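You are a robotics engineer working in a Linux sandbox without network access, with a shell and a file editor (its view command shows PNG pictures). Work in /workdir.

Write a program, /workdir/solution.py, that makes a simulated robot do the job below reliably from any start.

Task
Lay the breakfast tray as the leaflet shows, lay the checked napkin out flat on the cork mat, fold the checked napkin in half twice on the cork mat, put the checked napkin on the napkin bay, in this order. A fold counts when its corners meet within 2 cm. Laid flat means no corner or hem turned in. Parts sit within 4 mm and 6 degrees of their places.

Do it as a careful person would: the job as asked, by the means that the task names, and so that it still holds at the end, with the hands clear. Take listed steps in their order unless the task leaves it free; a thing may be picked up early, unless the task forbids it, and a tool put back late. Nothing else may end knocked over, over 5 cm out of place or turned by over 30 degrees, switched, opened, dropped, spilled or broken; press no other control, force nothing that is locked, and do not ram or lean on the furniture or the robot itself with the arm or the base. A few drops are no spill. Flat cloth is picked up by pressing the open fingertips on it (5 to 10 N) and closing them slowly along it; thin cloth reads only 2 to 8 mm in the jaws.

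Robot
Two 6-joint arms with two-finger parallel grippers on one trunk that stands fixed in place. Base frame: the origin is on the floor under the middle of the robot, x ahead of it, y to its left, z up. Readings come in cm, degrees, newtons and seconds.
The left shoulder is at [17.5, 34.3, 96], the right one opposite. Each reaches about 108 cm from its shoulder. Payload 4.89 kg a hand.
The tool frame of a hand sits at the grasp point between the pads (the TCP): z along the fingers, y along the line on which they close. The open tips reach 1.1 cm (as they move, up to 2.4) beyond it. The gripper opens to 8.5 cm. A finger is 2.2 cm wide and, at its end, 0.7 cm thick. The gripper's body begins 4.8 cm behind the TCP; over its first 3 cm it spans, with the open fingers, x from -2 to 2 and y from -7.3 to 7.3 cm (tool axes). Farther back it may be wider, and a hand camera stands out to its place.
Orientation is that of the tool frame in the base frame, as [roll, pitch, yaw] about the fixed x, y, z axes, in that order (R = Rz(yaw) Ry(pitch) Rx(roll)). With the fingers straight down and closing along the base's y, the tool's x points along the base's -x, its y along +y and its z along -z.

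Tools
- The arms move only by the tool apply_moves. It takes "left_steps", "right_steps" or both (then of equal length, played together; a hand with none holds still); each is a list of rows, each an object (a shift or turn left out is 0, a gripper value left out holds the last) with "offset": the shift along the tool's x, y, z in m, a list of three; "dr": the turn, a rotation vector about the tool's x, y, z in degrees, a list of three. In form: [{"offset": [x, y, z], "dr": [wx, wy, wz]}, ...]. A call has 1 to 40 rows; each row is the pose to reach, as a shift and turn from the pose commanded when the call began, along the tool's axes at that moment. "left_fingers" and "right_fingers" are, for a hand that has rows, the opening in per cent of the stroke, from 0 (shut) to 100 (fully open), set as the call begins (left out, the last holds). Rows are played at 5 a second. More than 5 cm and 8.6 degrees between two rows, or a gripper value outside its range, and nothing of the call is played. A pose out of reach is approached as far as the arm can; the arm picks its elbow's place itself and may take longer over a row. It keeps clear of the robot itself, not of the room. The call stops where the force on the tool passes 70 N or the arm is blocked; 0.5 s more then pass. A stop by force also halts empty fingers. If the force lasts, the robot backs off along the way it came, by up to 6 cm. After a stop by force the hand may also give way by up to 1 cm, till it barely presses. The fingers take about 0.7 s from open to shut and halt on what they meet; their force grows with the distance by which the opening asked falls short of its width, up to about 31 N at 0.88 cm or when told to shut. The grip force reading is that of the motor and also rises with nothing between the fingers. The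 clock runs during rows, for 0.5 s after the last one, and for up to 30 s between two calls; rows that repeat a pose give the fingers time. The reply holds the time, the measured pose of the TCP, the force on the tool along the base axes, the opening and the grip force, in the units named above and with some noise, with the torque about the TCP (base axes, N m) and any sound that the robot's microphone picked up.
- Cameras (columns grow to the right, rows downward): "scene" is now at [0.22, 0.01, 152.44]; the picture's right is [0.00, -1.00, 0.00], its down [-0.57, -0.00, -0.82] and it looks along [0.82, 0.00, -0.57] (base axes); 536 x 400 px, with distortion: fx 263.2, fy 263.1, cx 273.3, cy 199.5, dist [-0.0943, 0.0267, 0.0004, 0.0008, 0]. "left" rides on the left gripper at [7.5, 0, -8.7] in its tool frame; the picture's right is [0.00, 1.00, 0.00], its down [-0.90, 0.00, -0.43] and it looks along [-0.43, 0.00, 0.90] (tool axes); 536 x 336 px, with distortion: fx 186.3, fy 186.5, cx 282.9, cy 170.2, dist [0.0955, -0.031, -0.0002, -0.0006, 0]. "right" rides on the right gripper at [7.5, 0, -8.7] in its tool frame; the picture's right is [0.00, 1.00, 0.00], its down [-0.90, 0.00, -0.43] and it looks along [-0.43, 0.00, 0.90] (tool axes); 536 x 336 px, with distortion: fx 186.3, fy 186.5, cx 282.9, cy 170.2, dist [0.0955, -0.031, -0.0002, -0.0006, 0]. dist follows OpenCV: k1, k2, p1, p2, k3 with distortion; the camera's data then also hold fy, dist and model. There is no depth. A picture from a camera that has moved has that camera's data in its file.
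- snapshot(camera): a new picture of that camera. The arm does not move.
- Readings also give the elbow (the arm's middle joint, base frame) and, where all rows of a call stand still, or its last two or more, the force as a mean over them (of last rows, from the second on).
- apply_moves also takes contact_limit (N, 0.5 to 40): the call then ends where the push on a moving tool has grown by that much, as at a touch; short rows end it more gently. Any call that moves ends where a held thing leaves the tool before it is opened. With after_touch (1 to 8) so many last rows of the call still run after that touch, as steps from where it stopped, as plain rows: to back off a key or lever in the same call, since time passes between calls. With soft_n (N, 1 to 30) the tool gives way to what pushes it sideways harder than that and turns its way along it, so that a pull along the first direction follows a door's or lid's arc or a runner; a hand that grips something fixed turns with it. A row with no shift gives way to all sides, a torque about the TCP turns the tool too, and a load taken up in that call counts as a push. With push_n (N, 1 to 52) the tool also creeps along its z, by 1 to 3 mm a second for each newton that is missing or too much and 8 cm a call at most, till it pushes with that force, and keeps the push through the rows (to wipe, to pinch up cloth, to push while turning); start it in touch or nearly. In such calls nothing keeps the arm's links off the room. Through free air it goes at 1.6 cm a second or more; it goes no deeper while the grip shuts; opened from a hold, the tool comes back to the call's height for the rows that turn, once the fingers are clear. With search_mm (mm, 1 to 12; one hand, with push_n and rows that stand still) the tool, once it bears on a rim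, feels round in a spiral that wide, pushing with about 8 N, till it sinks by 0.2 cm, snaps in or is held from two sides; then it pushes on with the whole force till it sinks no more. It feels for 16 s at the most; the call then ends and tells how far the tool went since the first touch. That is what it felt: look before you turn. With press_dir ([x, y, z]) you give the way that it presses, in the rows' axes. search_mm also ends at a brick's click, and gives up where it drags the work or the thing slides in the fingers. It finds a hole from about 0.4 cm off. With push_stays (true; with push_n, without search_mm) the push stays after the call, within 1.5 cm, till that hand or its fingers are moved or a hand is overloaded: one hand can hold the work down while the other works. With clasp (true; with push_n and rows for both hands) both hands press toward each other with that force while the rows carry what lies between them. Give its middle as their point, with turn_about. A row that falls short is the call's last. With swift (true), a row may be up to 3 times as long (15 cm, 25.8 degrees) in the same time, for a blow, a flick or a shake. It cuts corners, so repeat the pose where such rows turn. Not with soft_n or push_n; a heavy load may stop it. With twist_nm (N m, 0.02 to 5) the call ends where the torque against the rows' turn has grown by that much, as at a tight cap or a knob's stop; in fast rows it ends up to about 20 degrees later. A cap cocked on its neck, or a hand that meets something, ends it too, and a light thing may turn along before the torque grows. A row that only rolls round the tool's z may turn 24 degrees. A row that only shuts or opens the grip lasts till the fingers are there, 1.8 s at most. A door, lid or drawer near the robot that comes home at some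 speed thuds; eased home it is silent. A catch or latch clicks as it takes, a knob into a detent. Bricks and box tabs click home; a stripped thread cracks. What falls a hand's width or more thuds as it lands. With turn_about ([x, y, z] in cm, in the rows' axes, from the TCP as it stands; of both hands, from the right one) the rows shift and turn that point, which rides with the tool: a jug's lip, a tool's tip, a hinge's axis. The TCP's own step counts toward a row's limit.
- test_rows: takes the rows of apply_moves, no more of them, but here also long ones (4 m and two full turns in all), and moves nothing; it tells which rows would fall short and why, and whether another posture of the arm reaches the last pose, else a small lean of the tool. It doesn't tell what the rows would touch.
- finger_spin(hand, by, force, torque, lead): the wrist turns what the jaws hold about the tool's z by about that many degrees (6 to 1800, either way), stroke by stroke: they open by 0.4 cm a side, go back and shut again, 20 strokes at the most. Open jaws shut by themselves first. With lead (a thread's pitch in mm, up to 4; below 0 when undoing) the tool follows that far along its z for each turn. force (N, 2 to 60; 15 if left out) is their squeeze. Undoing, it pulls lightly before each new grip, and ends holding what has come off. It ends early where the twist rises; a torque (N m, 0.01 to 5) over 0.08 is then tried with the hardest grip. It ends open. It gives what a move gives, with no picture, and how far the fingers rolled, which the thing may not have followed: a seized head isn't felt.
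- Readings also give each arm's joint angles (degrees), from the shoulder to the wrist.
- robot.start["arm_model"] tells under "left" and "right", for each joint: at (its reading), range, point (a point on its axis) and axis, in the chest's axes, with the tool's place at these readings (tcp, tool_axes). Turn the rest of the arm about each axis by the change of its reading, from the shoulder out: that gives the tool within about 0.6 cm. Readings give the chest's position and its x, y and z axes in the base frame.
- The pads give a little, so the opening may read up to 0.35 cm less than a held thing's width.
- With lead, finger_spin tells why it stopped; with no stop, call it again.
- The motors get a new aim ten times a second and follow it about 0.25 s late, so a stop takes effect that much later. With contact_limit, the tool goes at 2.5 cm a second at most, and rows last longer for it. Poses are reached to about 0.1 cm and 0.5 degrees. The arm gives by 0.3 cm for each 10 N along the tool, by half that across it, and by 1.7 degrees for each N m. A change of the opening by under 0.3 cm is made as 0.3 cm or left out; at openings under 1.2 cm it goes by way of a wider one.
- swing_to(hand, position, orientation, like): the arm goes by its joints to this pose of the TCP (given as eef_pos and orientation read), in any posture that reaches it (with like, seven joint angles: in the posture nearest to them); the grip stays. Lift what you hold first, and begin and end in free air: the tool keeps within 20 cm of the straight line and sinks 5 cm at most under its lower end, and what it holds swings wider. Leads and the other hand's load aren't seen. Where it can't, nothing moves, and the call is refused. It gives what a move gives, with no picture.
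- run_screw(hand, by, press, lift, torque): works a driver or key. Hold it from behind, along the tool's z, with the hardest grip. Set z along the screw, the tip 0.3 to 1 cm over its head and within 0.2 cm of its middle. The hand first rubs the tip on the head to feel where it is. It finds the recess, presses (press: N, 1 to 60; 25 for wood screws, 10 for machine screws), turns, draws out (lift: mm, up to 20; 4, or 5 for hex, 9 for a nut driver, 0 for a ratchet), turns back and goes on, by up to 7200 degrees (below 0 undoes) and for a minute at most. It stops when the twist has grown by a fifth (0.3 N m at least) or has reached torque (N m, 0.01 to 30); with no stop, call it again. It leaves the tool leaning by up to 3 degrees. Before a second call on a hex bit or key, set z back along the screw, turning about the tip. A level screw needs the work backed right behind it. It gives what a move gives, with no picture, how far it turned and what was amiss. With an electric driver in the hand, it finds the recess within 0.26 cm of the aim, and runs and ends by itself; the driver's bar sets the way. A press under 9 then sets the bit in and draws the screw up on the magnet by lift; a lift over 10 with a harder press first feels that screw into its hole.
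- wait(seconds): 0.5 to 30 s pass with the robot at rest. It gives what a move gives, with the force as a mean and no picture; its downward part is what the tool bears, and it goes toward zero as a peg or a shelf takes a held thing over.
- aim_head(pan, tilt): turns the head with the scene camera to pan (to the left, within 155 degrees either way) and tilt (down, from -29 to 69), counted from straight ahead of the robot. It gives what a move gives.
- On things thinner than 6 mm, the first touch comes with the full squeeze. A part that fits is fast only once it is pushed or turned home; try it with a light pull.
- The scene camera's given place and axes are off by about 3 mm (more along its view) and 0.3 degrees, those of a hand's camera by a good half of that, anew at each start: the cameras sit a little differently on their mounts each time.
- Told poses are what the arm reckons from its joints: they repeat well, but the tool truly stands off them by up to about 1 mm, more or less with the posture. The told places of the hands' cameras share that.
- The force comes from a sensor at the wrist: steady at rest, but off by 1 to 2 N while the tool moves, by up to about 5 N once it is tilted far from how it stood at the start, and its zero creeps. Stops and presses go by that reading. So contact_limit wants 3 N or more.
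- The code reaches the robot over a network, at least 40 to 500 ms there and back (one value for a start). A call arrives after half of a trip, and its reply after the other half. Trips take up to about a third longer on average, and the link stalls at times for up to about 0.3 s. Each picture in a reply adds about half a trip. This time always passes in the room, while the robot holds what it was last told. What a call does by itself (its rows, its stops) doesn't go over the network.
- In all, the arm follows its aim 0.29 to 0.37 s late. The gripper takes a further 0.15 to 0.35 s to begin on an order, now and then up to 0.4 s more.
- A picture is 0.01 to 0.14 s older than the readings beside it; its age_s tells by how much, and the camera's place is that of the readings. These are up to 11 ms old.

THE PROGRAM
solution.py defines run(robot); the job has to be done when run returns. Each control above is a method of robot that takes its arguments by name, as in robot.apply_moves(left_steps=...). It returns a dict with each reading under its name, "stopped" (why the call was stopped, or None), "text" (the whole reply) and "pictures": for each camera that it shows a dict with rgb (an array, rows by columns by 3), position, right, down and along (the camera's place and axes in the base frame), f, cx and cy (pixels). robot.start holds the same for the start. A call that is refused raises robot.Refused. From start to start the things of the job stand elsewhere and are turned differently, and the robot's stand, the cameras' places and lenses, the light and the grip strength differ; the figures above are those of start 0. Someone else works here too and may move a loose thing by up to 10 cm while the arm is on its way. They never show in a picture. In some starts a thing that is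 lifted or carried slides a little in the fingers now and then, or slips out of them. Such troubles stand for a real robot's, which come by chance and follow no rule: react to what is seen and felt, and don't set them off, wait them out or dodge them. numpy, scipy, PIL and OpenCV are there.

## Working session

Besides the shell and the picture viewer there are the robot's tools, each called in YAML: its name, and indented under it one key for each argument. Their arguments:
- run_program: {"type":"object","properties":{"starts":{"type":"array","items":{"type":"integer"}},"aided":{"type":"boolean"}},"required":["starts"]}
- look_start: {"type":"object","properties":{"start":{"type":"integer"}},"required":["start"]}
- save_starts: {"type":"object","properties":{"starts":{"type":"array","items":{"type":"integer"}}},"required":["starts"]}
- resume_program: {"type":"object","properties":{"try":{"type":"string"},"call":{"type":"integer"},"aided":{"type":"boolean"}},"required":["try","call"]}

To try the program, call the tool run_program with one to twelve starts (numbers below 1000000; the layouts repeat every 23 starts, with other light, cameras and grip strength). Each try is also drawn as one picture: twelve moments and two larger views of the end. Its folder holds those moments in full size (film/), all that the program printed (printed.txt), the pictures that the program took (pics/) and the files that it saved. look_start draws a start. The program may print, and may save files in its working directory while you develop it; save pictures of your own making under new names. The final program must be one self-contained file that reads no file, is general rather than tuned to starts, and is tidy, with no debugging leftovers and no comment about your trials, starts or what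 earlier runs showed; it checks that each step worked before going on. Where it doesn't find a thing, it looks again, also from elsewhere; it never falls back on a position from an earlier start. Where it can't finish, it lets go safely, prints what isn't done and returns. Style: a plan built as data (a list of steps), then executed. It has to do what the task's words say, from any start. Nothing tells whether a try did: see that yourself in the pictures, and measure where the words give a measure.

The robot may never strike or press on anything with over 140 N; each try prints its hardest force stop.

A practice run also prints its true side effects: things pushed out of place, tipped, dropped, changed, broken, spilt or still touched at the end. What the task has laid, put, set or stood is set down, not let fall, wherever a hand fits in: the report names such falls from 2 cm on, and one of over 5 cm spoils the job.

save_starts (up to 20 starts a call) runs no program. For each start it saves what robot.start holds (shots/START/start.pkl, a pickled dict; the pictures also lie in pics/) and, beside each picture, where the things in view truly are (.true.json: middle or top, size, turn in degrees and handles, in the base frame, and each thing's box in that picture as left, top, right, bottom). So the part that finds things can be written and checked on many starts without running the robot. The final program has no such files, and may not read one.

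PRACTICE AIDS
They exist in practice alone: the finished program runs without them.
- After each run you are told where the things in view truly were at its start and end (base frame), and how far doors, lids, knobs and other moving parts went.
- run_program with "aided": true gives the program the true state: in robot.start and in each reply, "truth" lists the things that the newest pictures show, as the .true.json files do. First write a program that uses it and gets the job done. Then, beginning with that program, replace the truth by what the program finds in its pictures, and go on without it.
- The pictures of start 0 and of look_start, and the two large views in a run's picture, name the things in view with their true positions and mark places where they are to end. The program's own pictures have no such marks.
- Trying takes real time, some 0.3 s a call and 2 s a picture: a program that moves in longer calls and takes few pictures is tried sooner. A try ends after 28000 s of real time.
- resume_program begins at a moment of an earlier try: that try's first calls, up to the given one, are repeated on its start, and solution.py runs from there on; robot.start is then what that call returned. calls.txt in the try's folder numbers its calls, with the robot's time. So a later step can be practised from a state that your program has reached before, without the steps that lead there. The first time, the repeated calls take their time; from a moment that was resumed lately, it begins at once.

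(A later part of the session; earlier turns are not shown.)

```bash
sed -n 420,900p /workdir/solution.py
```

```text
        w_in, w_out = np.exp(-0.45 * inner.sum(1)), np.exp(-0.7 * outer.max(1))
        odd = inner.astype(int)
        patterns = [(odd[:, 0] ^ i) + (odd[:, 1] ^ j) for i in (0, 1) for j in (0, 1)]

        def rate(q):
            edges = CHECK * q[:, 4:6, None] * unit(q[:, 2:4])
            at_in, at_out = (q[:, None, :2] + pts @ edges for pts in (inner, outer))
            tones = np.stack([self.at(t, at_in) for t in self.tones])
            match = np.stack([tones[p, :, np.arange(len(p))].T @ w_in for p in patterns]) / w_in.sum()
            bare = self.at(self.bare, at_out) @ w_out / w_out.sum()
            skew = np.abs(np.cos(np.radians(q[:, 2] - q[:, 3])))
            strain = ((q[:, 4:6] - 1) ** 2).sum(1) + 0.6 * skew ** 2
            return match.max(0) * bare - 0.45 * strain, match.argmax(0), edges

        rng = np.random.default_rng(0)
        found = []
        for tip, one, two in self.peaks():
            q = np.r_[tip, one, two, 1, 1]
            for spread in (1, 1, 0.7, 0.5, 0.3, 0.2):
                tries = np.vstack([q, q + rng.normal(size=(90, 6)) * spread * [0.12, 0.12, 6, 6, 0.08, 0.08]])
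                score, kind, edges = rate(tries)
                i = np.argmax(score)
                q = tries[i]
            found.append(Corner(q[:2], edges[i], (0, 1, 1, 2)[kind[i]], score[i]))
        found.sort(key=lambda c: -c.score)
        return [c for i, c in enumerate(found) if all(np.linalg.norm(c.tip - d.tip) > 1.5 for d in found[:i])]

    def quad(self):
        """The outline as four straight hems."""
        line = self.outline(self.cloth)
        normals = unit(self.grain() + np.array([0, 90, 180, 270]))
        slopes = np.arange(-0.1, 0.101, 0.01)
        hems = []
        for k in range(4):
            out, run = (line - self.middle) @ normals[k], (line - self.middle) @ normals[(k + 1) % 4]
            side = (out > 0.5 * out.max()) & (run > run.min() + 3.5) & (run < run.max() - 3.5)
            level = out[side] - slopes[:, None] * run[side]
            offsets = np.percentile(level, [50, 70, 85], axis=1)
            miss = level - offsets[..., None]
            cost = (np.minimum(np.abs(miss), 0.5) + np.maximum(miss - 0.5, 0)).mean(-1) + 0.3 * np.abs(slopes)
            i, j = np.unravel_index(np.argmin(cost), cost.shape)
            hems.append(np.r_[normals[k] - slopes[j] * normals[(k + 1) % 4], offsets[i, j]])
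        pairs = [np.array([hems[k], hems[(k + 1) % 4]]) for k in range(4)]
        return Quad(self.middle + [np.linalg.solve(p[:, :2], p[:, 2]) for p in pairs], line)

    def flaws(self, tip, inward):
        """Where the cloth stays short of its hems near a corner: (depth, place, way inward), the tip first."""
        line = self.outline(self.cloth)
        about = tip + 8 * inward
        ways = [self.sharpest(heading(inward) + turn, about, 8) for turn in (-45, 45)]
        hems, flaws = [], []
        for way, across in (ways, ways[::-1]):
            depth, run = (line - tip) @ unit(way), (line - tip) @ unit(across)
            side = (depth < 4) & (run > 3.5) & (run < 13) & (self.at(ndimage.minimum_filter(self.seen, 7), line) > 0.5)
            if side.sum() < 30:
                return None
            spot = tip + np.linalg.solve(unit(np.array([way, across])),
                                         [np.percentile(depth[side], 25) + CHECK - 0.2, 7])
            edge = self.on_line(spot, way, 5) - CHECK * unit(way)
            hems.append(edge @ unit(way))
            dents = (line[side] - edge) @ unit(way)
            flaws.append((dents.max(), line[side][np.argmax(dents)] - dents.max() * unit(way), unit(way)))
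        tip = np.linalg.solve(unit(np.array(ways)), hems)
        return [(((line - tip) @ inward).min(), tip, inward)] + flaws


class Quad:
    """Where the hems meet (far left, near left, near right, far right), and how far the cloth stays short of that."""

    def __init__(self, tips, outline):
        self.tips, self.middle = tips, tips.mean(0)
        self.sides = length(tips - np.roll(tips, 1, 0))
        runs = [np.roll(tips, k, 0) - tips for k in (1, -1)]
        inward = sum(r / length(r)[:, None] for r in runs)
        self.inward = inward / length(inward)[:, None]
        self.short = np.array([((outline - t) @ i).min() for t, i in zip(tips, self.inward)])

    def corner(self, k):
        return Corner(self.tips[k] + self.short[k] * self.inward[k], self.inward[[k, k]])


# ---------------------------------------------------------------- seeing the trays and the crockery

TRAY_SIZE, TRAY_FLOOR, TRAY_RIM, WELL_TOP = (38.0, 21.0), 74.6, 75.8, 75.0
MAT_SIZE = (2 * MAT_HALF, 2 * MAT_HALF)
CROCKERY_FLOOR, BAY, BAY_HALF = 74.4, np.array([-8.4, 0.0]), 10.3

# The wells of the breakfast tray: place from the tray's middle, and radius.
WELLS = {"far left": (14.25, 4.77, 2.52), "far right": (14.62, -5.25, 1.63),
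         "near left": (5.63, 4.98, 2.05), "near right": (6.05, -5.02, 2.55)}

# Ranges of redness, yellowness and brightness (see Picture.tint).
COLOURS = {"green": [(-0.55, -0.1), (-0.15, 0.6), (-1.2, 0.0)],
           "white": [(0.10, 0.27), (-0.28, -0.05), (-0.3, 1.5)],
           "red": [(0.62, 1.4), (-0.15, 0.3), (-1.0, 0.8)],
           "marmalade": [(0.6, 1.4), (0.3, 1.8), (-2.0, -0.2)],
           "pale blue": [(-0.15, 0.06), (-0.31, -0.13), (-1.5, 0.8)],
           "shell": [(0.39, 0.56), (0.07, 0.27), (-0.5, 0.6)]}


@dataclass(eq=False)
class Part:
    """A round thing. Rings are (height over its foot, radius)."""
    name: str
    outline: list           # rings that span its silhouette
    rims: list              # rings that show as edges from above
    patches: list           # rings with their colour
    grip: tuple             # where it is held: height, width, and depth between the fingers
    contrast: float = 0.4   # of its edges in a picture
    rest: float = 0.0       # height of its foot over the serving tray's floor
    seat: float = 0.0       # height of the foot of what sits in it
    doubt: float = 0.003    # how much better a tilted fit has to be than an upright one
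    squeeze: float = 9.0    # by how much the jaws are asked to shut on it

    @cached_property
    def cloud(self):
        return np.vstack([circle(r, z) for z, r in self.outline])

    @cached_property
    def middle(self):
        return self.cloud[:, 2].max() / 2 * UP


EGG_RINGS = [(2.08 - (2.05 if a < 90 else 3.47) * unit(a)[0], 2.16 * unit(a)[1]) for a in range(18, 181, 9)]
GLASS = Part("juice glass", [(0, 2.25), (7.37, 2.72)], [(7.37, 2.72)],
             [(1.8, 1.2, "green"), (4.5, 1.2, "green")], (7.0, 5.5, 2.0), contrast=0.2)
SALT = Part("salt shaker", [(0, 1.54), (5.76, 1.18), (6.4, 0.6)], [],
            [(1, 0.9, "white"), (2.5, 0.9, "white")], (4.4, 2.6, 0.8))
POT = Part("marmalade pot", [(0, 2.38), (4.15, 2.41), (4.3, 2.2)], [(4.2, 1.97)],
           [(4.3, 2.18, "red"), (3.8, 0.9, "marmalade")], (3.3, 4.8, 1.2), seat=3.78)
CUP = Part("egg cup", [(0, 1.83), (3.77, 2.36)], [(3.77, 2.36), (3.8, 1.92)],
           [(3.8, 2.15, "pale blue"), (3.5, 1.1, "pale blue")], (3.7, 4.6, 1.5), seat=2.5)
LID = Part("marmalade pot lid", [(0, 1.8), (0.62, 2.48), (0.8, 2.48), (2.9, 0.55)], [(2.9, 0.5)],
           [(0.9, 1.9, "red"), (1.2, 1.0, "red"), (2.4, 0.3, "red")], (2.3, 1.6, 0.6))
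EGG = Part("boiled egg", EGG_RINGS, [], [(2.3, 1.5, "shell"), (3.8, 0.7, "shell")], (2.2, 4.25, 0.5),
           rest=0.3, doubt=0.045, squeeze=0.4)
PARTS = (SALT, GLASS, CUP, POT, EGG, LID)


def standing(spot, z):
    """A stance is [x, y, z of the foot, tilt about x, tilt about y]; this is an upright one."""
    return np.r_[spot[:2], z, 0, 0]


def is_upright(stance):
    return length(stance[3:]) < 5


def tilts(stances):
    """The rotation matrices of stances."""
    flat = stances.reshape(-1, 5)
    turns = Rot.from_rotvec(np.c_[flat[:, 3:], 0 * flat[:, 0]], degrees=True)
    return turns.as_matrix().reshape(*stances.shape[:-1], 3, 3)


def placed(stances, points):
    """Where a part's own points are in these stances."""
    return stances[..., None, :3] + points @ np.swapaxes(tilts(stances), -1, -2)


def shifts(half, step):
    """Level changes of a stance that fill a rectangle."""
    return np.pad(grid(half, step), ((0, 0), (0, 0), (0, 2)))


def find_board(pic, size, around, within, step, yaws=(0.0,)):
    """The middle and the turn of a wooden or cork rectangle on the green table, or None."""
    half, found = np.array(size) / 2, []

    def total(layer, grown):
        box = 2 * np.round((half + grown) / step).astype(int) + 1
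        return ndimage.uniform_filter(layer, box, mode="constant") * box.prod()

    def band(layer, inner, outer):
        ones = np.ones_like(layer)
        return (total(layer, outer) - total(layer, inner)) / (total(ones, outer) - total(ones, inner)).max()

    for yaw in yaws:
        turn = Rot.from_euler("z", -yaw, degrees=True).as_matrix()
        places = np.r_[around[:2], TABLE_Z + 0.3] + grid(half + within + 3, step) @ turn
        pixels = pic.project(places)
        red, yellow, _ = np.moveaxis(pic.sample(pic.tint, pixels), -1, 0)
        warm = ramp(red, 0.15, 0.28) * ramp(yellow, -0.5, -0.3) * pic.shows(pixels)
        green = ramp(np.hypot(red, yellow), 0.22, 0.12) * pic.shows(pixels)
        score = band(warm - green, -2, 0) + band(green - warm, 0, 2) + band(warm - green, -half.min(), 0)
        found.append((score.max(), places[np.unravel_index(np.argmax(score), score.shape)][:2], yaw))
    score, middle, yaw = max(found, key=lambda f: f[0])
    return np.r_[middle, yaw] if score > 1.5 else None


def find_well(pic, near, radius):
    """The middle of an empty well's rim, or None."""
    rays = circle(1.0)
    middle = np.r_[near[:2], WELL_TOP]
    for slack in (1.0, 0.6):
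        points = middle + rays[:, None] * (radius + np.arange(slack, -slack, -0.03))[:, None]
        pixels = pic.project(points)
        slope = length(ndimage.gaussian_filter1d(pic.sample(pic.log, pixels), 1.5, axis=1, order=1))
        edges = (slope == ndimage.maximum_filter1d(slope, 5, axis=1)) & (slope > 0.45 * slope.max(1, keepdims=True))
        edges[:, :2] = False
        rim = points[np.arange(len(rays)), edges.argmax(1), :2][pic.shows(pixels).all(1) & edges.any(1)]
        if len(rim) < 36:
            return None
        fit = optimize.least_squares(lambda c: length(rim - c[:2]) - c[2], np.r_[middle[:2], radius],
                                     loss="cauchy", f_scale=0.06)
        middle[:2] = fit.x[:2]
    return middle if np.median(np.abs(fit.fun)) < 0.08 and abs(fit.x[2] - radius) < 0.2 else None


def colour_match(pic, part, stances):
    """How well the picture has the part's colours in each of these stances (0 to 1)."""
    pixels = pic.project(placed(stances, np.vstack([circle(radius, z, 10) for z, radius, _ in part.patches])))
    low, high = np.repeat([COLOURS[colour] for *_, colour in part.patches], 10, 0).transpose(2, 0, 1)
    tint = pic.sample(pic.tint, pixels)
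    match = ramp(np.maximum(low - tint, tint - high).max(-1), 0.06, 0.0) * pic.shows(pixels)
    return match.reshape(*match.shape[:-1], -1, 10).mean(-1).prod(-1) ** (1 / len(part.patches))


def contour(pic, part, stance):
    """The part's own points that show as edges, and the edges' normals in the picture."""
    def pixels(points):
        return pic.project(placed(stance, points))

    hull = part.cloud[cv2.convexHull(pixels(part.cloud).astype(np.float32), returnPoints=False).ravel()]
    points, normals = [], []
    for loop in [hull] + [circle(r, z) for z, r in part.rims]:
        loop = np.vstack([loop, loop[:1]])
        run = np.r_[0, np.cumsum(length(np.diff(pixels(loop), axis=0)))]
        count = 48 if np.ptp(loop[:, 0]) > 2 else 12
        loop = np.stack([np.interp(np.linspace(0, run[-1], count, endpoint=False), run, c) for c in loop.T], -1)
        along = pixels(np.roll(loop, 1, 0)) - pixels(np.roll(loop, -1, 0))
        points.append(loop)
        normals.append(along[:, ::-1] * [1, -1] / (length(along)[:, None] + 1e-9))
    return np.vstack(points), np.vstack(normals)


def match(pic, part, near, stances, blur=0.0):
    """How well the part's edges and colours show in each of the stances, which are much like near (0 to 1)."""
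    points, normals = contour(pic, part, near)
    pixels = pic.project(placed(stances, points))
    normals *= max(1.0, blur * pic.K[0, 0] / length(near[:3] - pic.pos))
    step = length(pic.sample(pic.log, pixels + normals) - pic.sample(pic.log, pixels - normals))
    shown = pic.shows(pixels)
    edges = (step / (step + part.contrast) * shown).sum(-1) / np.maximum(shown.sum(-1), 0.8 * len(points))
    return edges * colour_match(pic, part, stances) ** 0.5


def find_part(pic, part, around, within):
    """The best stance that differs from around by a level shift: (score, stance)."""
    stances, found = around + shifts(within, 0.4), [(0.0, around)]
    colour = colour_match(pic, part, stances)
    labels, count = ndimage.label(ndimage.binary_dilation(colour > max(0.3, 0.6 * colour.max())))
    for label in 1 + np.argsort(-ndimage.maximum(colour, labels, np.arange(1, count + 1)))[:6] if count else ():
        blob = stances[labels == label]
        coarse = match(pic, part, blob.mean(0), blob, 0.25)
        for stance in blob[np.argsort(-coarse)[:3]]:
            for half, step in ((0.56, 0.08), (0.1, 0.02)):
                tries = stance + shifts(half, step).reshape(-1, 5)
                score = match(pic, part, stance, tries)
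                stance = tries[np.argmax(score)]
            found.append((score.max(), stance))
    return max(found, key=lambda f: f[0])


def likely_stances(part, spot, toppled):
    """How the part may stand, or lie on its side, about a spot."""
    stances = [standing(spot, CROCKERY_FLOOR + part.rest)]
    for way in np.arange(0, 360, 30)[:12 * toppled]:
        stances.append(np.r_[spot[:2] - part.middle[2] * unit(way), CROCKERY_FLOOR + part.cloud[:, 0].max(),
                             90 * unit(way + 90)])
    return stances


def fit_stance(pics, part, stance, tilt):
    """Varies place, height and (by about that much) tilt till the part fits all the pictures best: (score, stance)."""
    rng, spread = np.random.default_rng(0), np.diag([0.5, 0.5, 0.5, tilt, tilt]) ** 2
    for blur in (0.25, 0.2, 0.2, 0.15, 0.15, 0.1, 0.1, 0, 0, 0, 0, 0):
        changes = np.vstack([np.zeros(5), rng.multivariate_normal(np.zeros(5), spread, 400)])
        tries = stance + changes
        tries[:, :3] += (tilts(stance) - tilts(tries)) @ part.middle
        score = np.mean([match(pic, part, stance, tries, blur) for pic in pics], 0)
        best = np.argsort(-score)[:25]
        stance, spread = tries[best[:8]].mean(0), 0.15 * spread + changes[best].T @ changes[best] / len(best)
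    return score.max(), stance


def find_stance(pics, part, spot, seat):
    """The part's stance near a spot, on a tray or as high as its seat, from several pictures: (score, stance)."""
    level = [likely_stances(part, spot, False)[0], standing(spot, seat[2])]
    guesses = [max((find_part(pic, part, stance, 4) for stance in level), key=lambda f: f[0])[1] for pic in pics]
    upright = max((fit_stance(pics, part, guess, 0) for guess in guesses), key=lambda f: f[0])
    lying = sorted((find_part(pics[0], part, s, 4) for s in likely_stances(part, spot, True)[1:]), key=lambda f: -f[0])
    fits = [fit_stance(pics, part, guess, 9) for guess in guesses + [upright[1]] + [stance for _, stance in lying[:3]]]
    tilted = max((f for f in fits if length(f[1][3:]) < 120), key=lambda f: f[0], default=upright)
    return upright if is_upright(tilted[1]) or tilted[0] < upright[0] + part.doubt else tilted


class Table:
    """What is known of the table: where its edge, the mat, the tray, the napkin and the parts are, and what is laid."""

    def __init__(self):
        self.edge = self.mat = self.tray = self.napkin = None
        self.stances, self.laid = {}, {}

    def on_tray(self, offset, tray=None):
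        x, y, yaw = self.tray if tray is None else tray
        return [x, y] + offset[0] * unit(yaw) + offset[1] * unit(yaw + 90)

    def seat(self, place):
        """The stance of a part that sits in a well or in another part."""
        if place in WELLS:
            return standing(self.on_tray(WELLS[place]), TRAY_FLOOR)
        return standing(self.stances[place], TRAY_FLOOR + place.seat)

    def move_tray(self, tray):
        """Notes the tray's place; what is laid goes along."""
        self.tray = tray
        for part, place in self.laid.items():
            if length(self.stances[part] - self.seat(place)) > 0.25:
                self.stances[part] = self.seat(place)

    def things(self, but=()):
        """The parts as upright cylinders: (middle, radius, top)."""
        clouds = [placed(stance, part.cloud) for part, stance in self.stances.items() if part not in but]
        return [(c.mean(0)[:2], length((c - c.mean(0))[:, :2]).max(), c[:, 2].max()) for c in clouds]

    def clearance(self, points, but=()):
        """The least distance from the points to the parts."""
        return min([np.maximum(length(points[:, :2] - middle) - radius, points[:, 2] - top).min()
                    for middle, radius, top in self.things(but)], default=np.inf)

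    def room(self, q, gap=0.0):
        """How far a hand stays from the breakfast tray and the crockery, and its body from the table."""
        points = hand_points(q, gap)
        beside = (np.abs(points[:, :2] - self.tray[:2]) - np.array(TRAY_SIZE) / 2).max(1)
        body = points[length(points - q[:3]) > 5]
        return min(np.maximum(beside, points[:, 2] - TRAY_RIM).min(), body[:, 2].min() - TABLE_Z,
                   self.clearance(points))


# ---------------------------------------------------------------- laying the tray

HOVER_Z, JAW_ROOM, SURE = 86.5, 1.8, 0.42
NUDGES = [(-0.2, 0), (0.2, 0), (-0.05, 0.2), (-0.05, -0.2), (0, 0)]


def hovering(q):
    return np.r_[q[:2], HOVER_Z, q[3:]]


def holding(part, stance, spin, tilt):
    """The left hand's pose round a part: spun about the part's axis, and tilted from it."""
    height, width, depth = part.grip
    r = tilts(stance) @ axes(pose(np.zeros(3), spin, tilt * unit(spin)))
    place = placed(stance, height * UP[None])[0] + (depth - tip_reach(width)) * r[:, 2]
    return posed(place, r, radial("left", place))


class TrayWork:
    """The left hand's work with the crockery."""

    def __init__(self, body, table):
        self.body, self.table = body, table
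        self.load = None    # the part in the fingers, its points in the tool's frame, the pose where it was taken
        self.disturbed = False

    def travel(self, q):
        """Goes to a pose that is above all the crockery."""
        self.body.raise_to(["left"], HOVER_Z)
        self.body.move({"left": q}, {"left": STROKE}, rest=2)

    def view(self, target, distance, yaw):
        """A picture of the target from the heading yaw, or from nearer to the arm's side if it does not reach round."""
        yaws = np.linspace(yaw, radial("left", target), 8)
        poses = [view_pose("left", np.r_[target[:2], WELL_TOP], distance, y) for y in yaws]
        self.travel(next((q for q in poses if reaches("left", q) and q[2] > HOVER_Z - 2), poses[-1]))
        return self.body.snap("left")

    def look_round(self):
        """Finds the tray and the mat roughly with the head's camera."""
        body = self.body
        body.park()
        for pan, tilt in ((0, 42), (20, 35), (-20, 35), (0, 55)):
            body.call("aim_head", pan=pan, tilt=tilt)
            pic = body.snap("scene")
            tray, mat = (find_board(pic, size, [85, 5], np.array([25, 55]), 0.5, yaws)
                         for size, yaws in ((TRAY_SIZE, range(-24, 25, 4)), (MAT_SIZE, [0])))
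            if tray is not None and mat is not None:
                return tray, mat
        raise Trouble("the breakfast tray and the cork mat are not to be seen")

    def find_boards(self):
        """Finds the tray and the mat with the hand's camera; what is laid goes along if the tray has moved."""
        table = self.table
        for afresh in (table.tray is None, True):
            tray, mat = self.look_round() if afresh else (table.tray, table.mat)
            pic = self.view(tray[:2] - [4, 5], 45, 0)
            tray = find_board(pic, TRAY_SIZE, tray, 8, 0.25, tray[2] + np.arange(-8, 8.1, 1))
            mat = find_board(pic, MAT_SIZE, mat, 4, 0.25) if table.mat is None else table.mat
            if tray is not None and mat is not None:
                break
        else:
            raise Trouble("the hand's camera does not find the tray and the mat")
        if table.tray is None or length((tray - table.tray) * [1, 1, 0.3]) > 0.7:
            table.mat = mat[:2]
            table.move_tray(tray)

    def sight_well(self, pic, name):
        """A point on a well's axis, and its weight: the middle of its rim or of the part in it; None if not seen."""
        table = self.table
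        for part, place in table.laid.items():
            if place == name:
                score, stance = find_part(pic, part, table.seat(name), 1.6)
                return (stance[:3] + part.middle if score > SURE else None), 0.4
        return find_well(pic, table.on_tray(WELLS[name]), WELLS[name][2]), 1.0

    def measure_wells(self):
        """Sights the wells from several sides; solves for the tray's place and for how the camera sits on the hand."""
        body, table = self.body, self.table
        middle, sightings = table.on_tray(np.mean(list(WELLS.values()), 0)), []
        for distance, turn in ((30, 0), (21, -50), (21, 50), (21, 0)):
            pic = self.view(middle, distance, radial("left", middle) + turn)
            r = axes(body.at("left"))
            for name, well in WELLS.items():
                seen, weight = self.sight_well(pic, name)
                if seen is not None:
                    ray = seen - pic.pos
                    onto = np.eye(3) - np.outer(ray, UP) / ray[2]
                    sightings.append((well, seen, onto @ np.hstack([r, np.cross(r.T, ray).T]),
                                      weight * 20 / length(ray)))
        if len(sightings) < 3:
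            table.tray = None
            raise Trouble("the tray's wells are not to be seen")
        loose = np.repeat([0.17, np.radians(0.2)], 3) * (0.2 if body.mount_error["left"].any() else 1)

        def misfit(x):
            off = [((seen + effect @ x[:6])[:2] - table.on_tray(well, table.tray + x[6:])) * weight
                   for well, seen, effect, weight in sightings]
            return np.r_[np.ravel(off) / 0.05, x[:6] / loose, x[6:] / [0.5, 0.5, 1.0]]

        fit = optimize.least_squares(misfit, np.zeros(9), loss="soft_l1")
        body.mount_error["left"] += fit.x[:6]
        table.move_tray(table.tray + fit.x[6:])

    def find_tray(self):
        self.find_boards()
        self.measure_wells()
        self.take_stock([part for part in PARTS if part not in self.table.stances])

    def take_stock(self, parts):
        """Looks for parts on and beside the tray, from other sides too if one of them is not seen."""
        table = self.table
        area, best = table.tray[:2] + [-3, 14], {part: (0.3, None) for part in parts}
        for shift, distance, yaw in (([-1, 9], 38, 0), ([11, 9], 26, -30), ([-7, 9], 26, 30),
                                     ([3, -8], 34, 0), ([-8, 16], 36, -20)):
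            missing = [part for part in parts if best[part][0] < SURE + 0.06]
            if not missing:
                break
            pic = self.view(area + shift, distance, yaw)
            for part, toppled in product(missing, (False, True)):
                if best[part][0] < SURE + 0.06:
                    found = [find_part(pic, part, stance, (22, 30))
                             for stance in likely_stances(part, area, toppled)[toppled:]]
                    best[part] = max(found + [best[part]], key=lambda f: f[0])
        for part, (_, stance) in best.items():
            table.stances.pop(part, None)
            if stance is not None:
                table.stances[part] = stance

    def examine(self, part, seat):
        """Looks at a part from three sides, for it may stand on anything or lie on its side."""
        stances = self.table.stances
        spot = placed(stances.pop(part), part.middle[None])[0]
        pics = [self.view(spot, 21 + part.middle[2], radial("left", spot) + turn) for turn in (0, -65, 65)]
        score, stance = find_stance(pics, part, spot, seat)
        if score > 0.3:
            stances[part] = stance

    def grips(self, part, seat, base):
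        """Poses to take the part and to set it down upright, as clear of the other things as may be."""
        table, gap = self.table, part.grip[1] + JAW_ROOM
```

```bash
sed -n 900,1320p /workdir/solution.py
```

```text
        table, gap = self.table, part.grip[1] + JAW_ROOM

        def best(stance, tilt):
            options = [(-np.inf, None)]
            for spin in range(0, 360, 10):
                q = holding(part, stance, radial("left", stance) + spin, tilt)
                if reaches("left", q) and reaches("left", hovering(q)):
                    points = hand_points(q, gap)
                    room = min(1.5, table.clearance(points, (part, base)), 5 * (points[:, 2].min() - TRAY_FLOOR),
                               table.tray[0] + TRAY_SIZE[0] / 2 + 2 - points[:, 0].max())
                    level = abs(axes(q)[2, 1])
                    strain = abs(q[3] - radial("left", q)) / 150 + (length(q[4:]) / 30) ** 2 / 2
                    options.append((room - strain - 6 * level, q))
            return max(options, key=lambda o: o[0])

        most = 40 if is_upright(table.stances[part]) else 64
        pairs = [(best(table.stances[part], tilt), best(seat, tilt), tilt)
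                 for tilt in range(-most * (most > 40), most + 1, 4)]
        take, put, _ = max(pairs, key=lambda p: p[0][0] + p[1][0] - abs(p[2]) / 50)
        if take[1] is None or put[1] is None:
            raise Trouble(f"the {part.name} is out of reach")
        return take[1], put[1]

    def approach(self, part, seat, base):
        """Brings the hand over the part, and follows the part if it has been moved; returns the poses of grips."""
        table = self.table
        for again in range(5):
            if part not in table.stances:
                self.take_stock([part])
            if part in table.stances and (again or self.disturbed or not is_upright(table.stances[part])):
                self.examine(part, seat)
            if part in table.stances:
                take, put = self.grips(part, seat, base)
                self.travel(hovering(take))
                pic, expected = self.body.snap("left"), table.stances.pop(part)
                for thing, stance in table.stances.items():
                    score, seen = (0, stance) if thing in table.laid else find_part(pic, thing, stance, 11)
                    if score > SURE and length(seen - stance) > 1:
                        table.stances[thing] = seen
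                score, seen = find_part(pic, part, expected, 11)
                if score > 0.3:
                    table.stances[part] = seen
                    if length(seen - expected) < 0.8:
                        return moved(take, (seen - expected)[:3]), put
        raise Trouble(f"the {part.name} is not to be found")

    def holds(self, part, within=0.7):
        return abs(self.body.gap("left") - part.grip[1]) < min(within, 0.75 * part.squeeze)

    def pick(self, part, take):
        """Takes the part; returns how far it sits off the planned place in the fingers, in the tool's frame."""
        body, stance = self.body, self.table.stances[part]
        body.move({"left": moved(hovering(take), -2 * UP)}, {"left": part.grip[1] + JAW_ROOM}, rest=3)
        if body.go({"left": take}, step=0.5, rest=1, contact_limit=5):
            raise Trouble(f"the fingers met something on the way to the {part.name}")
        score, seen = find_part(body.snap("left"), part, stance, 2)
        if score < 0.22 or length(seen - stance) > 0.8:
            raise Trouble(f"the {part.name} is not between the fingers")
        body.stay(["left"], max(0.0, part.grip[1] - part.squeeze), rows=5)
        if not self.holds(part):
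            raise Trouble(f"the {part.name} is not in the grip")
        q, stance = body.at("left"), stance + 0.3 * (seen - stance)
        self.load = part, (placed(stance, part.cloud) - q[:3]) @ axes(q), q
        return ((stance - self.table.stances.pop(part))[:3] - (q - take)[:3]) @ axes(q) * [1, 0, 1]

    def carry(self, put):
        """Brings the load over a pose; it goes round the other parts, and no higher than it takes to clear the rims."""
        body, table = self.body, self.table
        (part, cloud, _), share = self.load, np.linspace(0, 1, 21)[:, None]
        straight = body.at("left") + share * (put - body.at("left"))
        shapes = np.array([np.vstack([q[:3] + cloud[::3] @ axes(q).T, hand_points(q, part.grip[1])]) for q in straight])
        aside, options = np.r_[unit(heading(put - straight[0]) + 90), 0], []
        for bow, wave in product(range(-10, 11, 2), (-3, 0, 3)):
            bend = (bow * np.sin(np.pi * share) + wave * np.sin(2 * np.pi * share)) * aside
            points = shapes + bend[:, None]
            below = np.where(points[..., 0] < table.tray[0] + TRAY_SIZE[0] / 2 + 1.5, TRAY_RIM, HOVER_Z)
            for middle, radius, top in table.things():
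                below = np.maximum(below, top * (length(points[..., :2] - middle) < radius + 0.7))
            lift = ndimage.maximum_filter1d((below + 1.1 - points[..., 2]).max(1), 3)
            way = straight + np.pad(bend + lift[:, None] * UP, ((0, 0), (0, 3)))
            options.append((length(np.diff(way[:, :3], axis=0)).sum() + 5 * lift.mean(), way))
        way = next((way for _, way in sorted(options, key=lambda o: o[0])
                    if all(reaches("left", q) for q in way[5:-5])), None)
        if way is None:
            raise Trouble(f"there is no way for the {part.name}")
        body.move({"left": np.vstack([way[:1], way])}, step=2.6, rest=1)
        if not self.holds(part):
            raise Trouble(f"the {part.name} has slipped in the fingers")

    def lower(self, put):
        """Lowers the load till it touches; returns how high over the expected pose that is."""
        body = self.body
        touched = body.go({"left": moved(put, -1.2 * UP)}, step=0.2, contact_limit=3.5)
        body.stay(["left"], rows=2)
        return body.at("left")[2] - put[2] if touched else -1.2

    def set_down(self, put, in_well=False):
        """Sets the load down and lets go; tells whether it touched at the expected height.

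        If it touches early at a well, it may stand on the rim; then the hand tries a little to each side."""
        body, (part, *_) = self.body, self.load
        high = first = self.lower(put)
        for nudge in NUDGES if in_well and first > 0.35 else ():
            body.move({"left": [moved(body.at("left"), (first - high + 0.7) * UP),
                                moved(put, [*nudge, first + 0.7])]}, rest=2)
            high = self.lower(moved(put, nudge))
            if high < first - 0.3:
                break
        body.stay(["left"], part.grip[1] + JAW_ROOM, rows=5)
        self.load = None
        return abs(high) < 0.22

    def sits(self, part, seat, pic=None):
        """Whether the part is in its seat; it is looked at from all sides unless the picture leaves no doubt."""
        stances = self.table.stances
        score, stances[part] = find_part(pic, part, seat, 3) if pic else (0, seat)
        if score < SURE or length(stances[part] - seat) > 0.25:
            stances[part] = seat
            self.examine(part, seat)
        if part not in stances:
            return False
        off = placed(stances[part], part.middle[None])[0] - part.middle - seat[:3]
        return length(off[:2]) < 0.8 and abs(off[2]) < (0.8 if part is EGG else 0.4) and is_upright(stances[part])

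    def lay(self, part, place):
        body, table = self.body, self.table
        if self.disturbed:
            self.find_tray()
        seat = table.seat(place)
        take, put = self.approach(part, seat, place)
        put = moved(put, -axes(put) @ self.pick(part, take))
        self.carry(put)
        home = self.set_down(put, place in WELLS)
        self.travel(np.r_[put[:2], max(HOVER_Z, seat[2] + 2 * part.middle[2] + 4), put[3:]])
        if not self.sits(part, seat, body.snap("left") if home else None):
            raise Trouble(f"the {part.name} does not sit in its place")
        table.laid[part] = place
        self.disturbed = length((table.stances[part] - seat)[:2]) > 0.3

    def set_free(self):
        """After a mishap: puts a part that is still held back where it was taken, and opens the fingers."""
        body = self.body
        if self.load and self.holds(self.load[0], 0.3) and "left the tool" not in (body.last["stopped"] or ""):
            self.carry(self.load[2])
            self.set_down(self.load[2])
        self.load, self.disturbed = None, True
        body.stay(["left"], min(STROKE, body.gap("left") + JAW_ROOM), rows=5)


# ---------------------------------------------------------------- laying the napkin out

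PINCH_GAP, PINCH_INSET, PINCH_PUSH = 3.4, 1.3, 7.0
TIP_FLAW, HEM_FLAW, DOUBTFUL_TIP = 1.15, 0.8, 0.85


def other(hand):
    return HANDS[1 - HANDS.index(hand)]


def together(steps):
    """Turns a list of {hand: pose} into {hand: list of poses}."""
    return {hand: [step[hand] for step in steps] for hand in steps[0]}


def tips_at(q, spot, height=0.0):
    """The pose, moved so that the lowest edge of the shut fingertips is that high over cloth at a spot."""
    r = axes(q)
    edge = -r[:, :2] @ (np.clip(5 * r[2, :2], -1, 1) * [1.1, 0.7])
    return np.r_[np.r_[spot, TABLE_Z + 0.25 + height] - tip_reach(0) * r[:, 2] - edge, q[3:]]


class ClothWork:
    """What all the work with the napkin shares."""

    def __init__(self, body, table):
        self.body, self.table = body, table

    def on_mat(self, dx, dy, height):
        return np.r_[self.table.mat + [dx, dy], TABLE_Z + height]

    def parked(self, hand):
        return pose(self.on_mat(-27, 36 * SIDE[hand], 24))

    def alone(self, hand, q, gap):
        """Brings one hand to a pose over the mat, the other one out of its way."""
        body, idle = self.body, other(hand)
        body.raise_to(HANDS, TABLE_Z + 11)
        if length(body.at(idle)[:2] - q[:2]) < 24:
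            body.move({idle: self.parked(idle)})
        body.move({hand: q, idle: self.parked(idle)}, {hand: gap}, rest=1)

    def look(self, hand, target, distance, yaw=None, height=0.1):
        self.alone(hand, view_pose(hand, np.r_[target, TABLE_Z], distance, yaw), STROKE)
        return ClothView(self.body.snap(hand), self.table.mat, height=height)

    def look_in_bay(self):
        bay = self.table.on_tray(BAY)
        self.alone("left", view_pose("left", np.r_[bay, TABLE_Z], 26, 0), STROKE)
        return ClothView(self.body.snap("left"), bay, bay, 16.0, height=1.1, mat_half=BAY_HALF)

    def survey(self):
        for hand, shift in (("right", [-7, -1]), ("left", [-2, 6]), ("right", [-14, -8])):
            view = self.look(hand, self.table.mat + shift, 43, 0)
            if view.area > 40:
                return view
        raise Trouble("the napkin is not to be seen on the mat")

    def reaching(self, hand, spot, height, yaw):
        place = np.r_[spot, TABLE_Z + height + 2.7]
        q = leaning(hand, place, yaw, level_tips=height < 5)
        return tips_at(within_reach(hand, pose(place, yaw)) if q is None else q, spot, height)

    def tips(self, hand):
        q = self.body.at(hand)
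        return q[:2] - tips_at(q, np.zeros(2))[:2]

    def holds(self, hand):
        return 0.04 < self.body.gap(hand) < 1.6

    def pinch(self, poses, slack=0.0, push=PINCH_PUSH, gap=PINCH_GAP):
        """Presses the open fingertips on the cloth and shuts them; two hands first slide together by slack each."""
        body = self.body
        low = (0.2 - tip_reach(0) + tip_reach(gap)) * UP
        body.move({h: [moved(q, 3.5 * UP), moved(q, low)] for h, q in poses.items()}, {h: gap for h in poses},
                  step=3, rest=1)
        body.stay(poses, rows=4, push_n=push)
        if slack:
            body.go({h: moved(body.at(h), slack * unit(heading(poses[other(h)] - poses[h]))) for h in poses},
                    step=0.5, push_n=push)
        body.stay(poses, 0, rows=5, push_n=push)
        body.go({h: moved(body.at(h), 1.5 * UP) for h in poses}, {h: 0 for h in poses})

    def check_grip(self, hands=HANDS):
        if not all(self.holds(h) for h in hands):
            raise Trouble("the napkin is not in the fingers")

    def let_go(self, hands, gap=3.0):
        """Opens the fingers and draws them back along their own length."""
        body = self.body
        body.stay(hands, gap, rows=4)
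        body.go({h: within_reach(h, moved(body.at(h), -7 * axes(body.at(h))[:, 2])) for h in hands}, step=1.8)

    def set_free(self):
        """After a mishap: brings what the hands still hold down on the mat, and lets go."""
        body = self.body
        busy = [h for h in HANDS if self.holds(h)]
        if len(busy) == 1 and body.at(busy[0])[2] > TABLE_Z + 7:
            hand, idle = busy[0], other(busy[0])
            body.move({idle: self.parked(idle)}, {idle: STROKE})
            spot = self.table.mat + [4, -4 * SIDE[hand]]
            body.move({hand: [self.reaching(hand, p, z, radial(hand, spot))
                              for p, z in ((spot - [20, 0], 22), (spot, 1))]})
        elif len(busy) == 2 and body.at("left")[2] > TABLE_Z + 7:
            shift = self.table.mat - (self.tips("left") + self.tips("right")) / 2
            body.move({h: self.reaching(h, self.tips(h) + shift, 1.5, body.at(h)[3]) for h in HANDS})
        self.let_go(HANDS)


class Spreading(ClothWork):
    """The napkin is hung up by two neighbouring corners and drawn onto the mat; turned-in tips are combed out."""

    last_held = np.zeros(2)     # the right hand's last corner; taking it again would change little

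    def corner_grip(self, hand, tip, inward, partner=None):
        """The pose that pinches a corner along its diagonal and keeps the hem to a partner untwisted, or None."""
        yaw, slack = wrap(heading(inward) + 90, radial(hand, tip), 180), 90
        if partner is not None:
            yaw, slack = wrap(wrap(yaw, heading(partner - tip), 180), radial(hand, tip)), 40
        options = []
        for turn in range(-slack, slack + 1, 10):
            q = leaning(hand, np.r_[tip, TABLE_Z + 8], yaw + turn, level_tips=True, most=34)
            if q is not None and self.table.room(q := tips_at(q, tip + PINCH_INSET * inward), PINCH_GAP) > 0.8:
                options.append((abs(turn) + 1.5 * length(q[4:]), q))
        return min(options, key=lambda o: o[0])[1] if options else None

    def take(self, grips):
        """Looks at corners from close by and pinches them; grips maps a hand to (corner, pose). Returns a corner."""
        body = self.body
        hover = {h: within_reach(h, moved(q, 7 * UP)) for h, (_, q) in grips.items()}
        if len(grips) == 1:
            self.alone(*next(iter(hover.items())), STROKE)
        else:
            body.move({"right": within_reach("right", moved(hover["right"], [0, -4, 6]))})
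        empty = list(grips)
        for deeper in (0.0, 0.2, 0.6):
            body.move({h: hover[h] for h in empty}, {h: STROKE for h in empty}, rest=2)
            poses = {}
            for h in empty:
                corner, q = grips[h]
                view = ClothView(body.snap(h), self.table.mat, corner.tip, 12.0, 0.07)
                near = [c for c in view.corners() if length(c.tip - corner.tip) < 3.5]
                if near:
                    corner = max(near, key=lambda c: c.score - 0.12 * length(c.tip - corner.tip))
                elif not view.area or length(view.outline(view.cloth) - corner.tip).min() > 1.5:
                    raise Trouble("the napkin is no longer where it was seen")
                poses[h] = tips_at(q, corner.tip + (PINCH_INSET + deeper) * corner.inward)
            self.pinch(poses, slack=1.5 * (len(poses) - 1))
            empty = [h for h in grips if not self.holds(h)]
            if not empty:
                return corner
        raise Trouble("the fingers do not catch the cloth")

    def lay_down(self, turn=0):
        """Both hands hang the napkin out at the table's edge and draw it over that edge onto the mat.

        If they turn out to hold a diagonal, the left one lets go instead, and the answer is False."""
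        body, mat = self.body, self.table.mat
        ends, yaws = {h: self.tips(h) for h in HANDS}, {h: body.at(h)[3] for h in HANDS}
        middle, span = (ends["left"] + ends["right"]) / 2, ends["left"] - ends["right"]
        final = {"left": -50, "right": 50 + turn}

        def pair(centre, height, width, share=1.0):
            across = unit(heading(span) + share * (90 - heading(span)))
            return {h: self.reaching(h, centre + SIDE[h] * width / 2 * across, height,
                                     yaws[h] + share * (final[h] - yaws[h]))
                    for h in HANDS}

        front, width = mat + [-28.5, -2], min(length(span), NAPKIN - 4) - 1
        body.move(together([pair(middle, 12, width, 0)] + [
            pair(middle + s * (front - middle), 12 + 20 * min(1, 1.5 * s), width, s) for s in (0.33, 0.67, 1.0)]))
        taut = body.go(pair(front, 32, NAPKIN + 4), contact_limit=3.0, step=1.0)
        self.check_grip()
        if not taut:
            body.move(pair(front, 32, NAPKIN - 8))
            body.stay(["left"], 3.0, rows=4)
            body.move({"left": self.parked("left")})
            return False
        width = length(self.tips("left") - self.tips("right")) - 0.8
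        far = mat + [NAPKIN / 2 - 5.0, min(-2, 11.5 - width / 2)]
        body.move(together([pair(front, 32, width), pair(front, 20, width), pair(front + [14, 0], 12, width),
                            pair(far - [6, 0], 3.5, width), pair(far, 1.0, width)]), step=3.5, rest=1)
        self.last_held = self.tips("right")
        self.let_go(HANDS)
        return True

    def draw_out(self, turn):
        """The right hand hangs the napkin at the table's edge and draws it across the mat; the left one looks at it."""
        body = self.body
        way = [(-14, 4, 30), (-28.5, 15, 32), (-28.5, 15, 21), (-14, 3, 14), (10, -15, 5)]
        if self.tips("right")[0] < self.table.mat[0] - 21:
            way[0] = (-24, 10, 30)
        body.move({"left": self.parked("left"), "right": within_reach("right", moved(body.at("right"), 12 * UP))},
                  {"left": STROKE})
        places = [self.on_mat(*p) for p in way]
        body.move({"right": [within_reach("right", pose(p, max(45 + turn, radial("right", p) - 172)))
                             for p in places]}, step=4)
        body.move({"left": view_pose("left", self.on_mat(-10, 2, 0), 33)}, rest=1)
        view = ClothView(body.snap("left"), self.table.mat)
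        self.check_grip(["right"])
        if not view.area:
            raise Trouble("the napkin is not to be seen on the mat")
        return view

    def take_one(self, corners):
        for corner in corners:
            q = self.corner_grip("right", corner.tip, corner.inward)
            if q is not None:
                self.last_held = corner.tip
                return self.take({"right": (corner, q)})
        raise Trouble("no corner of the napkin is within reach")

    def take_second(self, view, tip):
        inward = unit(heading(view.xy[view.cloth & (length(view.xy - tip) < 4)].mean(0) - tip))
        for deeper in (0.0, 0.5, 1.0):
            q = self.corner_grip("left", tip + deeper * inward, inward)
            if q is None:
                raise Trouble("the left hand does not reach the napkin")
            self.body.move({"left": within_reach("left", moved(q, 8 * UP))}, {"left": STROKE})
            self.pinch({"left": q})
            if self.holds("left"):
                break
        self.check_grip()

    def open_heap(self, view):
        """Draws the napkin out by a corner, then lays it down by that corner and the next, or its widest point."""
        corners = (view if view.area > 300 else self.look("right", view.middle, 25)).corners()
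        first = self.take_one(sorted(corners, key=lambda c: 0.3 * (length(c.tip - self.last_held) < 6) - c.score))
        turn, changed_corner, turned_over = 0, False, False
        for _ in range(4):
            view, held = self.draw_out(turn), self.tips("right")
            line, corners = view.outline(view.cloth), view.corners()
            reach, leftward = length(line - held), unit(heading(view.middle - held) - 90)
            neighbours = [c.tip for c in corners if c.score > 0.8 and 22 < length(c.tip - held) < NAPKIN
                          and (first.score < 0.8 or (c.kind + first.kind) % 2)]
            free = [tip for tip in neighbours if (tip - held) @ leftward > 2]
            unfit = (reach < min(26, reach.max() - 6)) | (line[:, 0] < self.table.mat[0] - 20)
            aside = (line - held) @ leftward - 10 * unfit
            tip = free[0] if free else line[np.argmax(aside)]
            if not neighbours and reach.max() < 33 and not changed_corner:
                self.body.move({"right": self.reaching("right", held, 0.8, 45 + turn)})
                self.let_go(["right"])
                first = self.take_one([c for c in corners if length(c.tip - held) > reach.max() - 4])
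                turn, changed_corner = 0, True
                continue
            if free or turned_over or (length(tip - held) < 33 and not neighbours):
                self.take_second(view, tip)
                if self.lay_down(turn):
                    return
            turn, turned_over = -180 - turn, True
        raise Trouble("two neighbouring corners of the napkin are not to be had")

    def hem_grips(self, left, right):
        grips = {"left": (left, self.corner_grip("left", left.tip, left.inward, right.tip)),
                 "right": (right, self.corner_grip("right", right.tip, right.inward, left.tip))}
        return grips if all(q is not None for _, q in grips.values()) else None

    def free_hem(self, view):
        """Grips at the two ends of a whole hem that lies open, or None."""
        corners, options = [c for c in view.corners() if c.score > 0.62], []
        for a in corners:
            for b in corners:
                hem = a.tip - b.tip
                askew = max(min(abs(wrap(heading(e) - heading(hem), 0, 180)) for e in c.edges) for c in (a, b))
                if (a.score + b.score > 1.55 and NAPKIN - 3 < length(hem) < NAPKIN + 1.5
                        and askew < 15 and hem[1] > 0.4 * NAPKIN):
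                    options.append((a.score + b.score + 0.2 * ((a.kind + b.kind) % 2), self.hem_grips(a, b)))
        return max((o for o in options if o[1]), key=lambda o: o[0], default=(0, None))[1]

    def comb(self, depth, place, inward):
        """Strokes outward just over the cloth with the shut fingertips, to turn a flap back; False if out of reach."""
        stroke = [(2 * depth + 2.2, 7), (2 * depth + 2.2, 0.1), (0.3, 0.1), (0.3, 5)]
```

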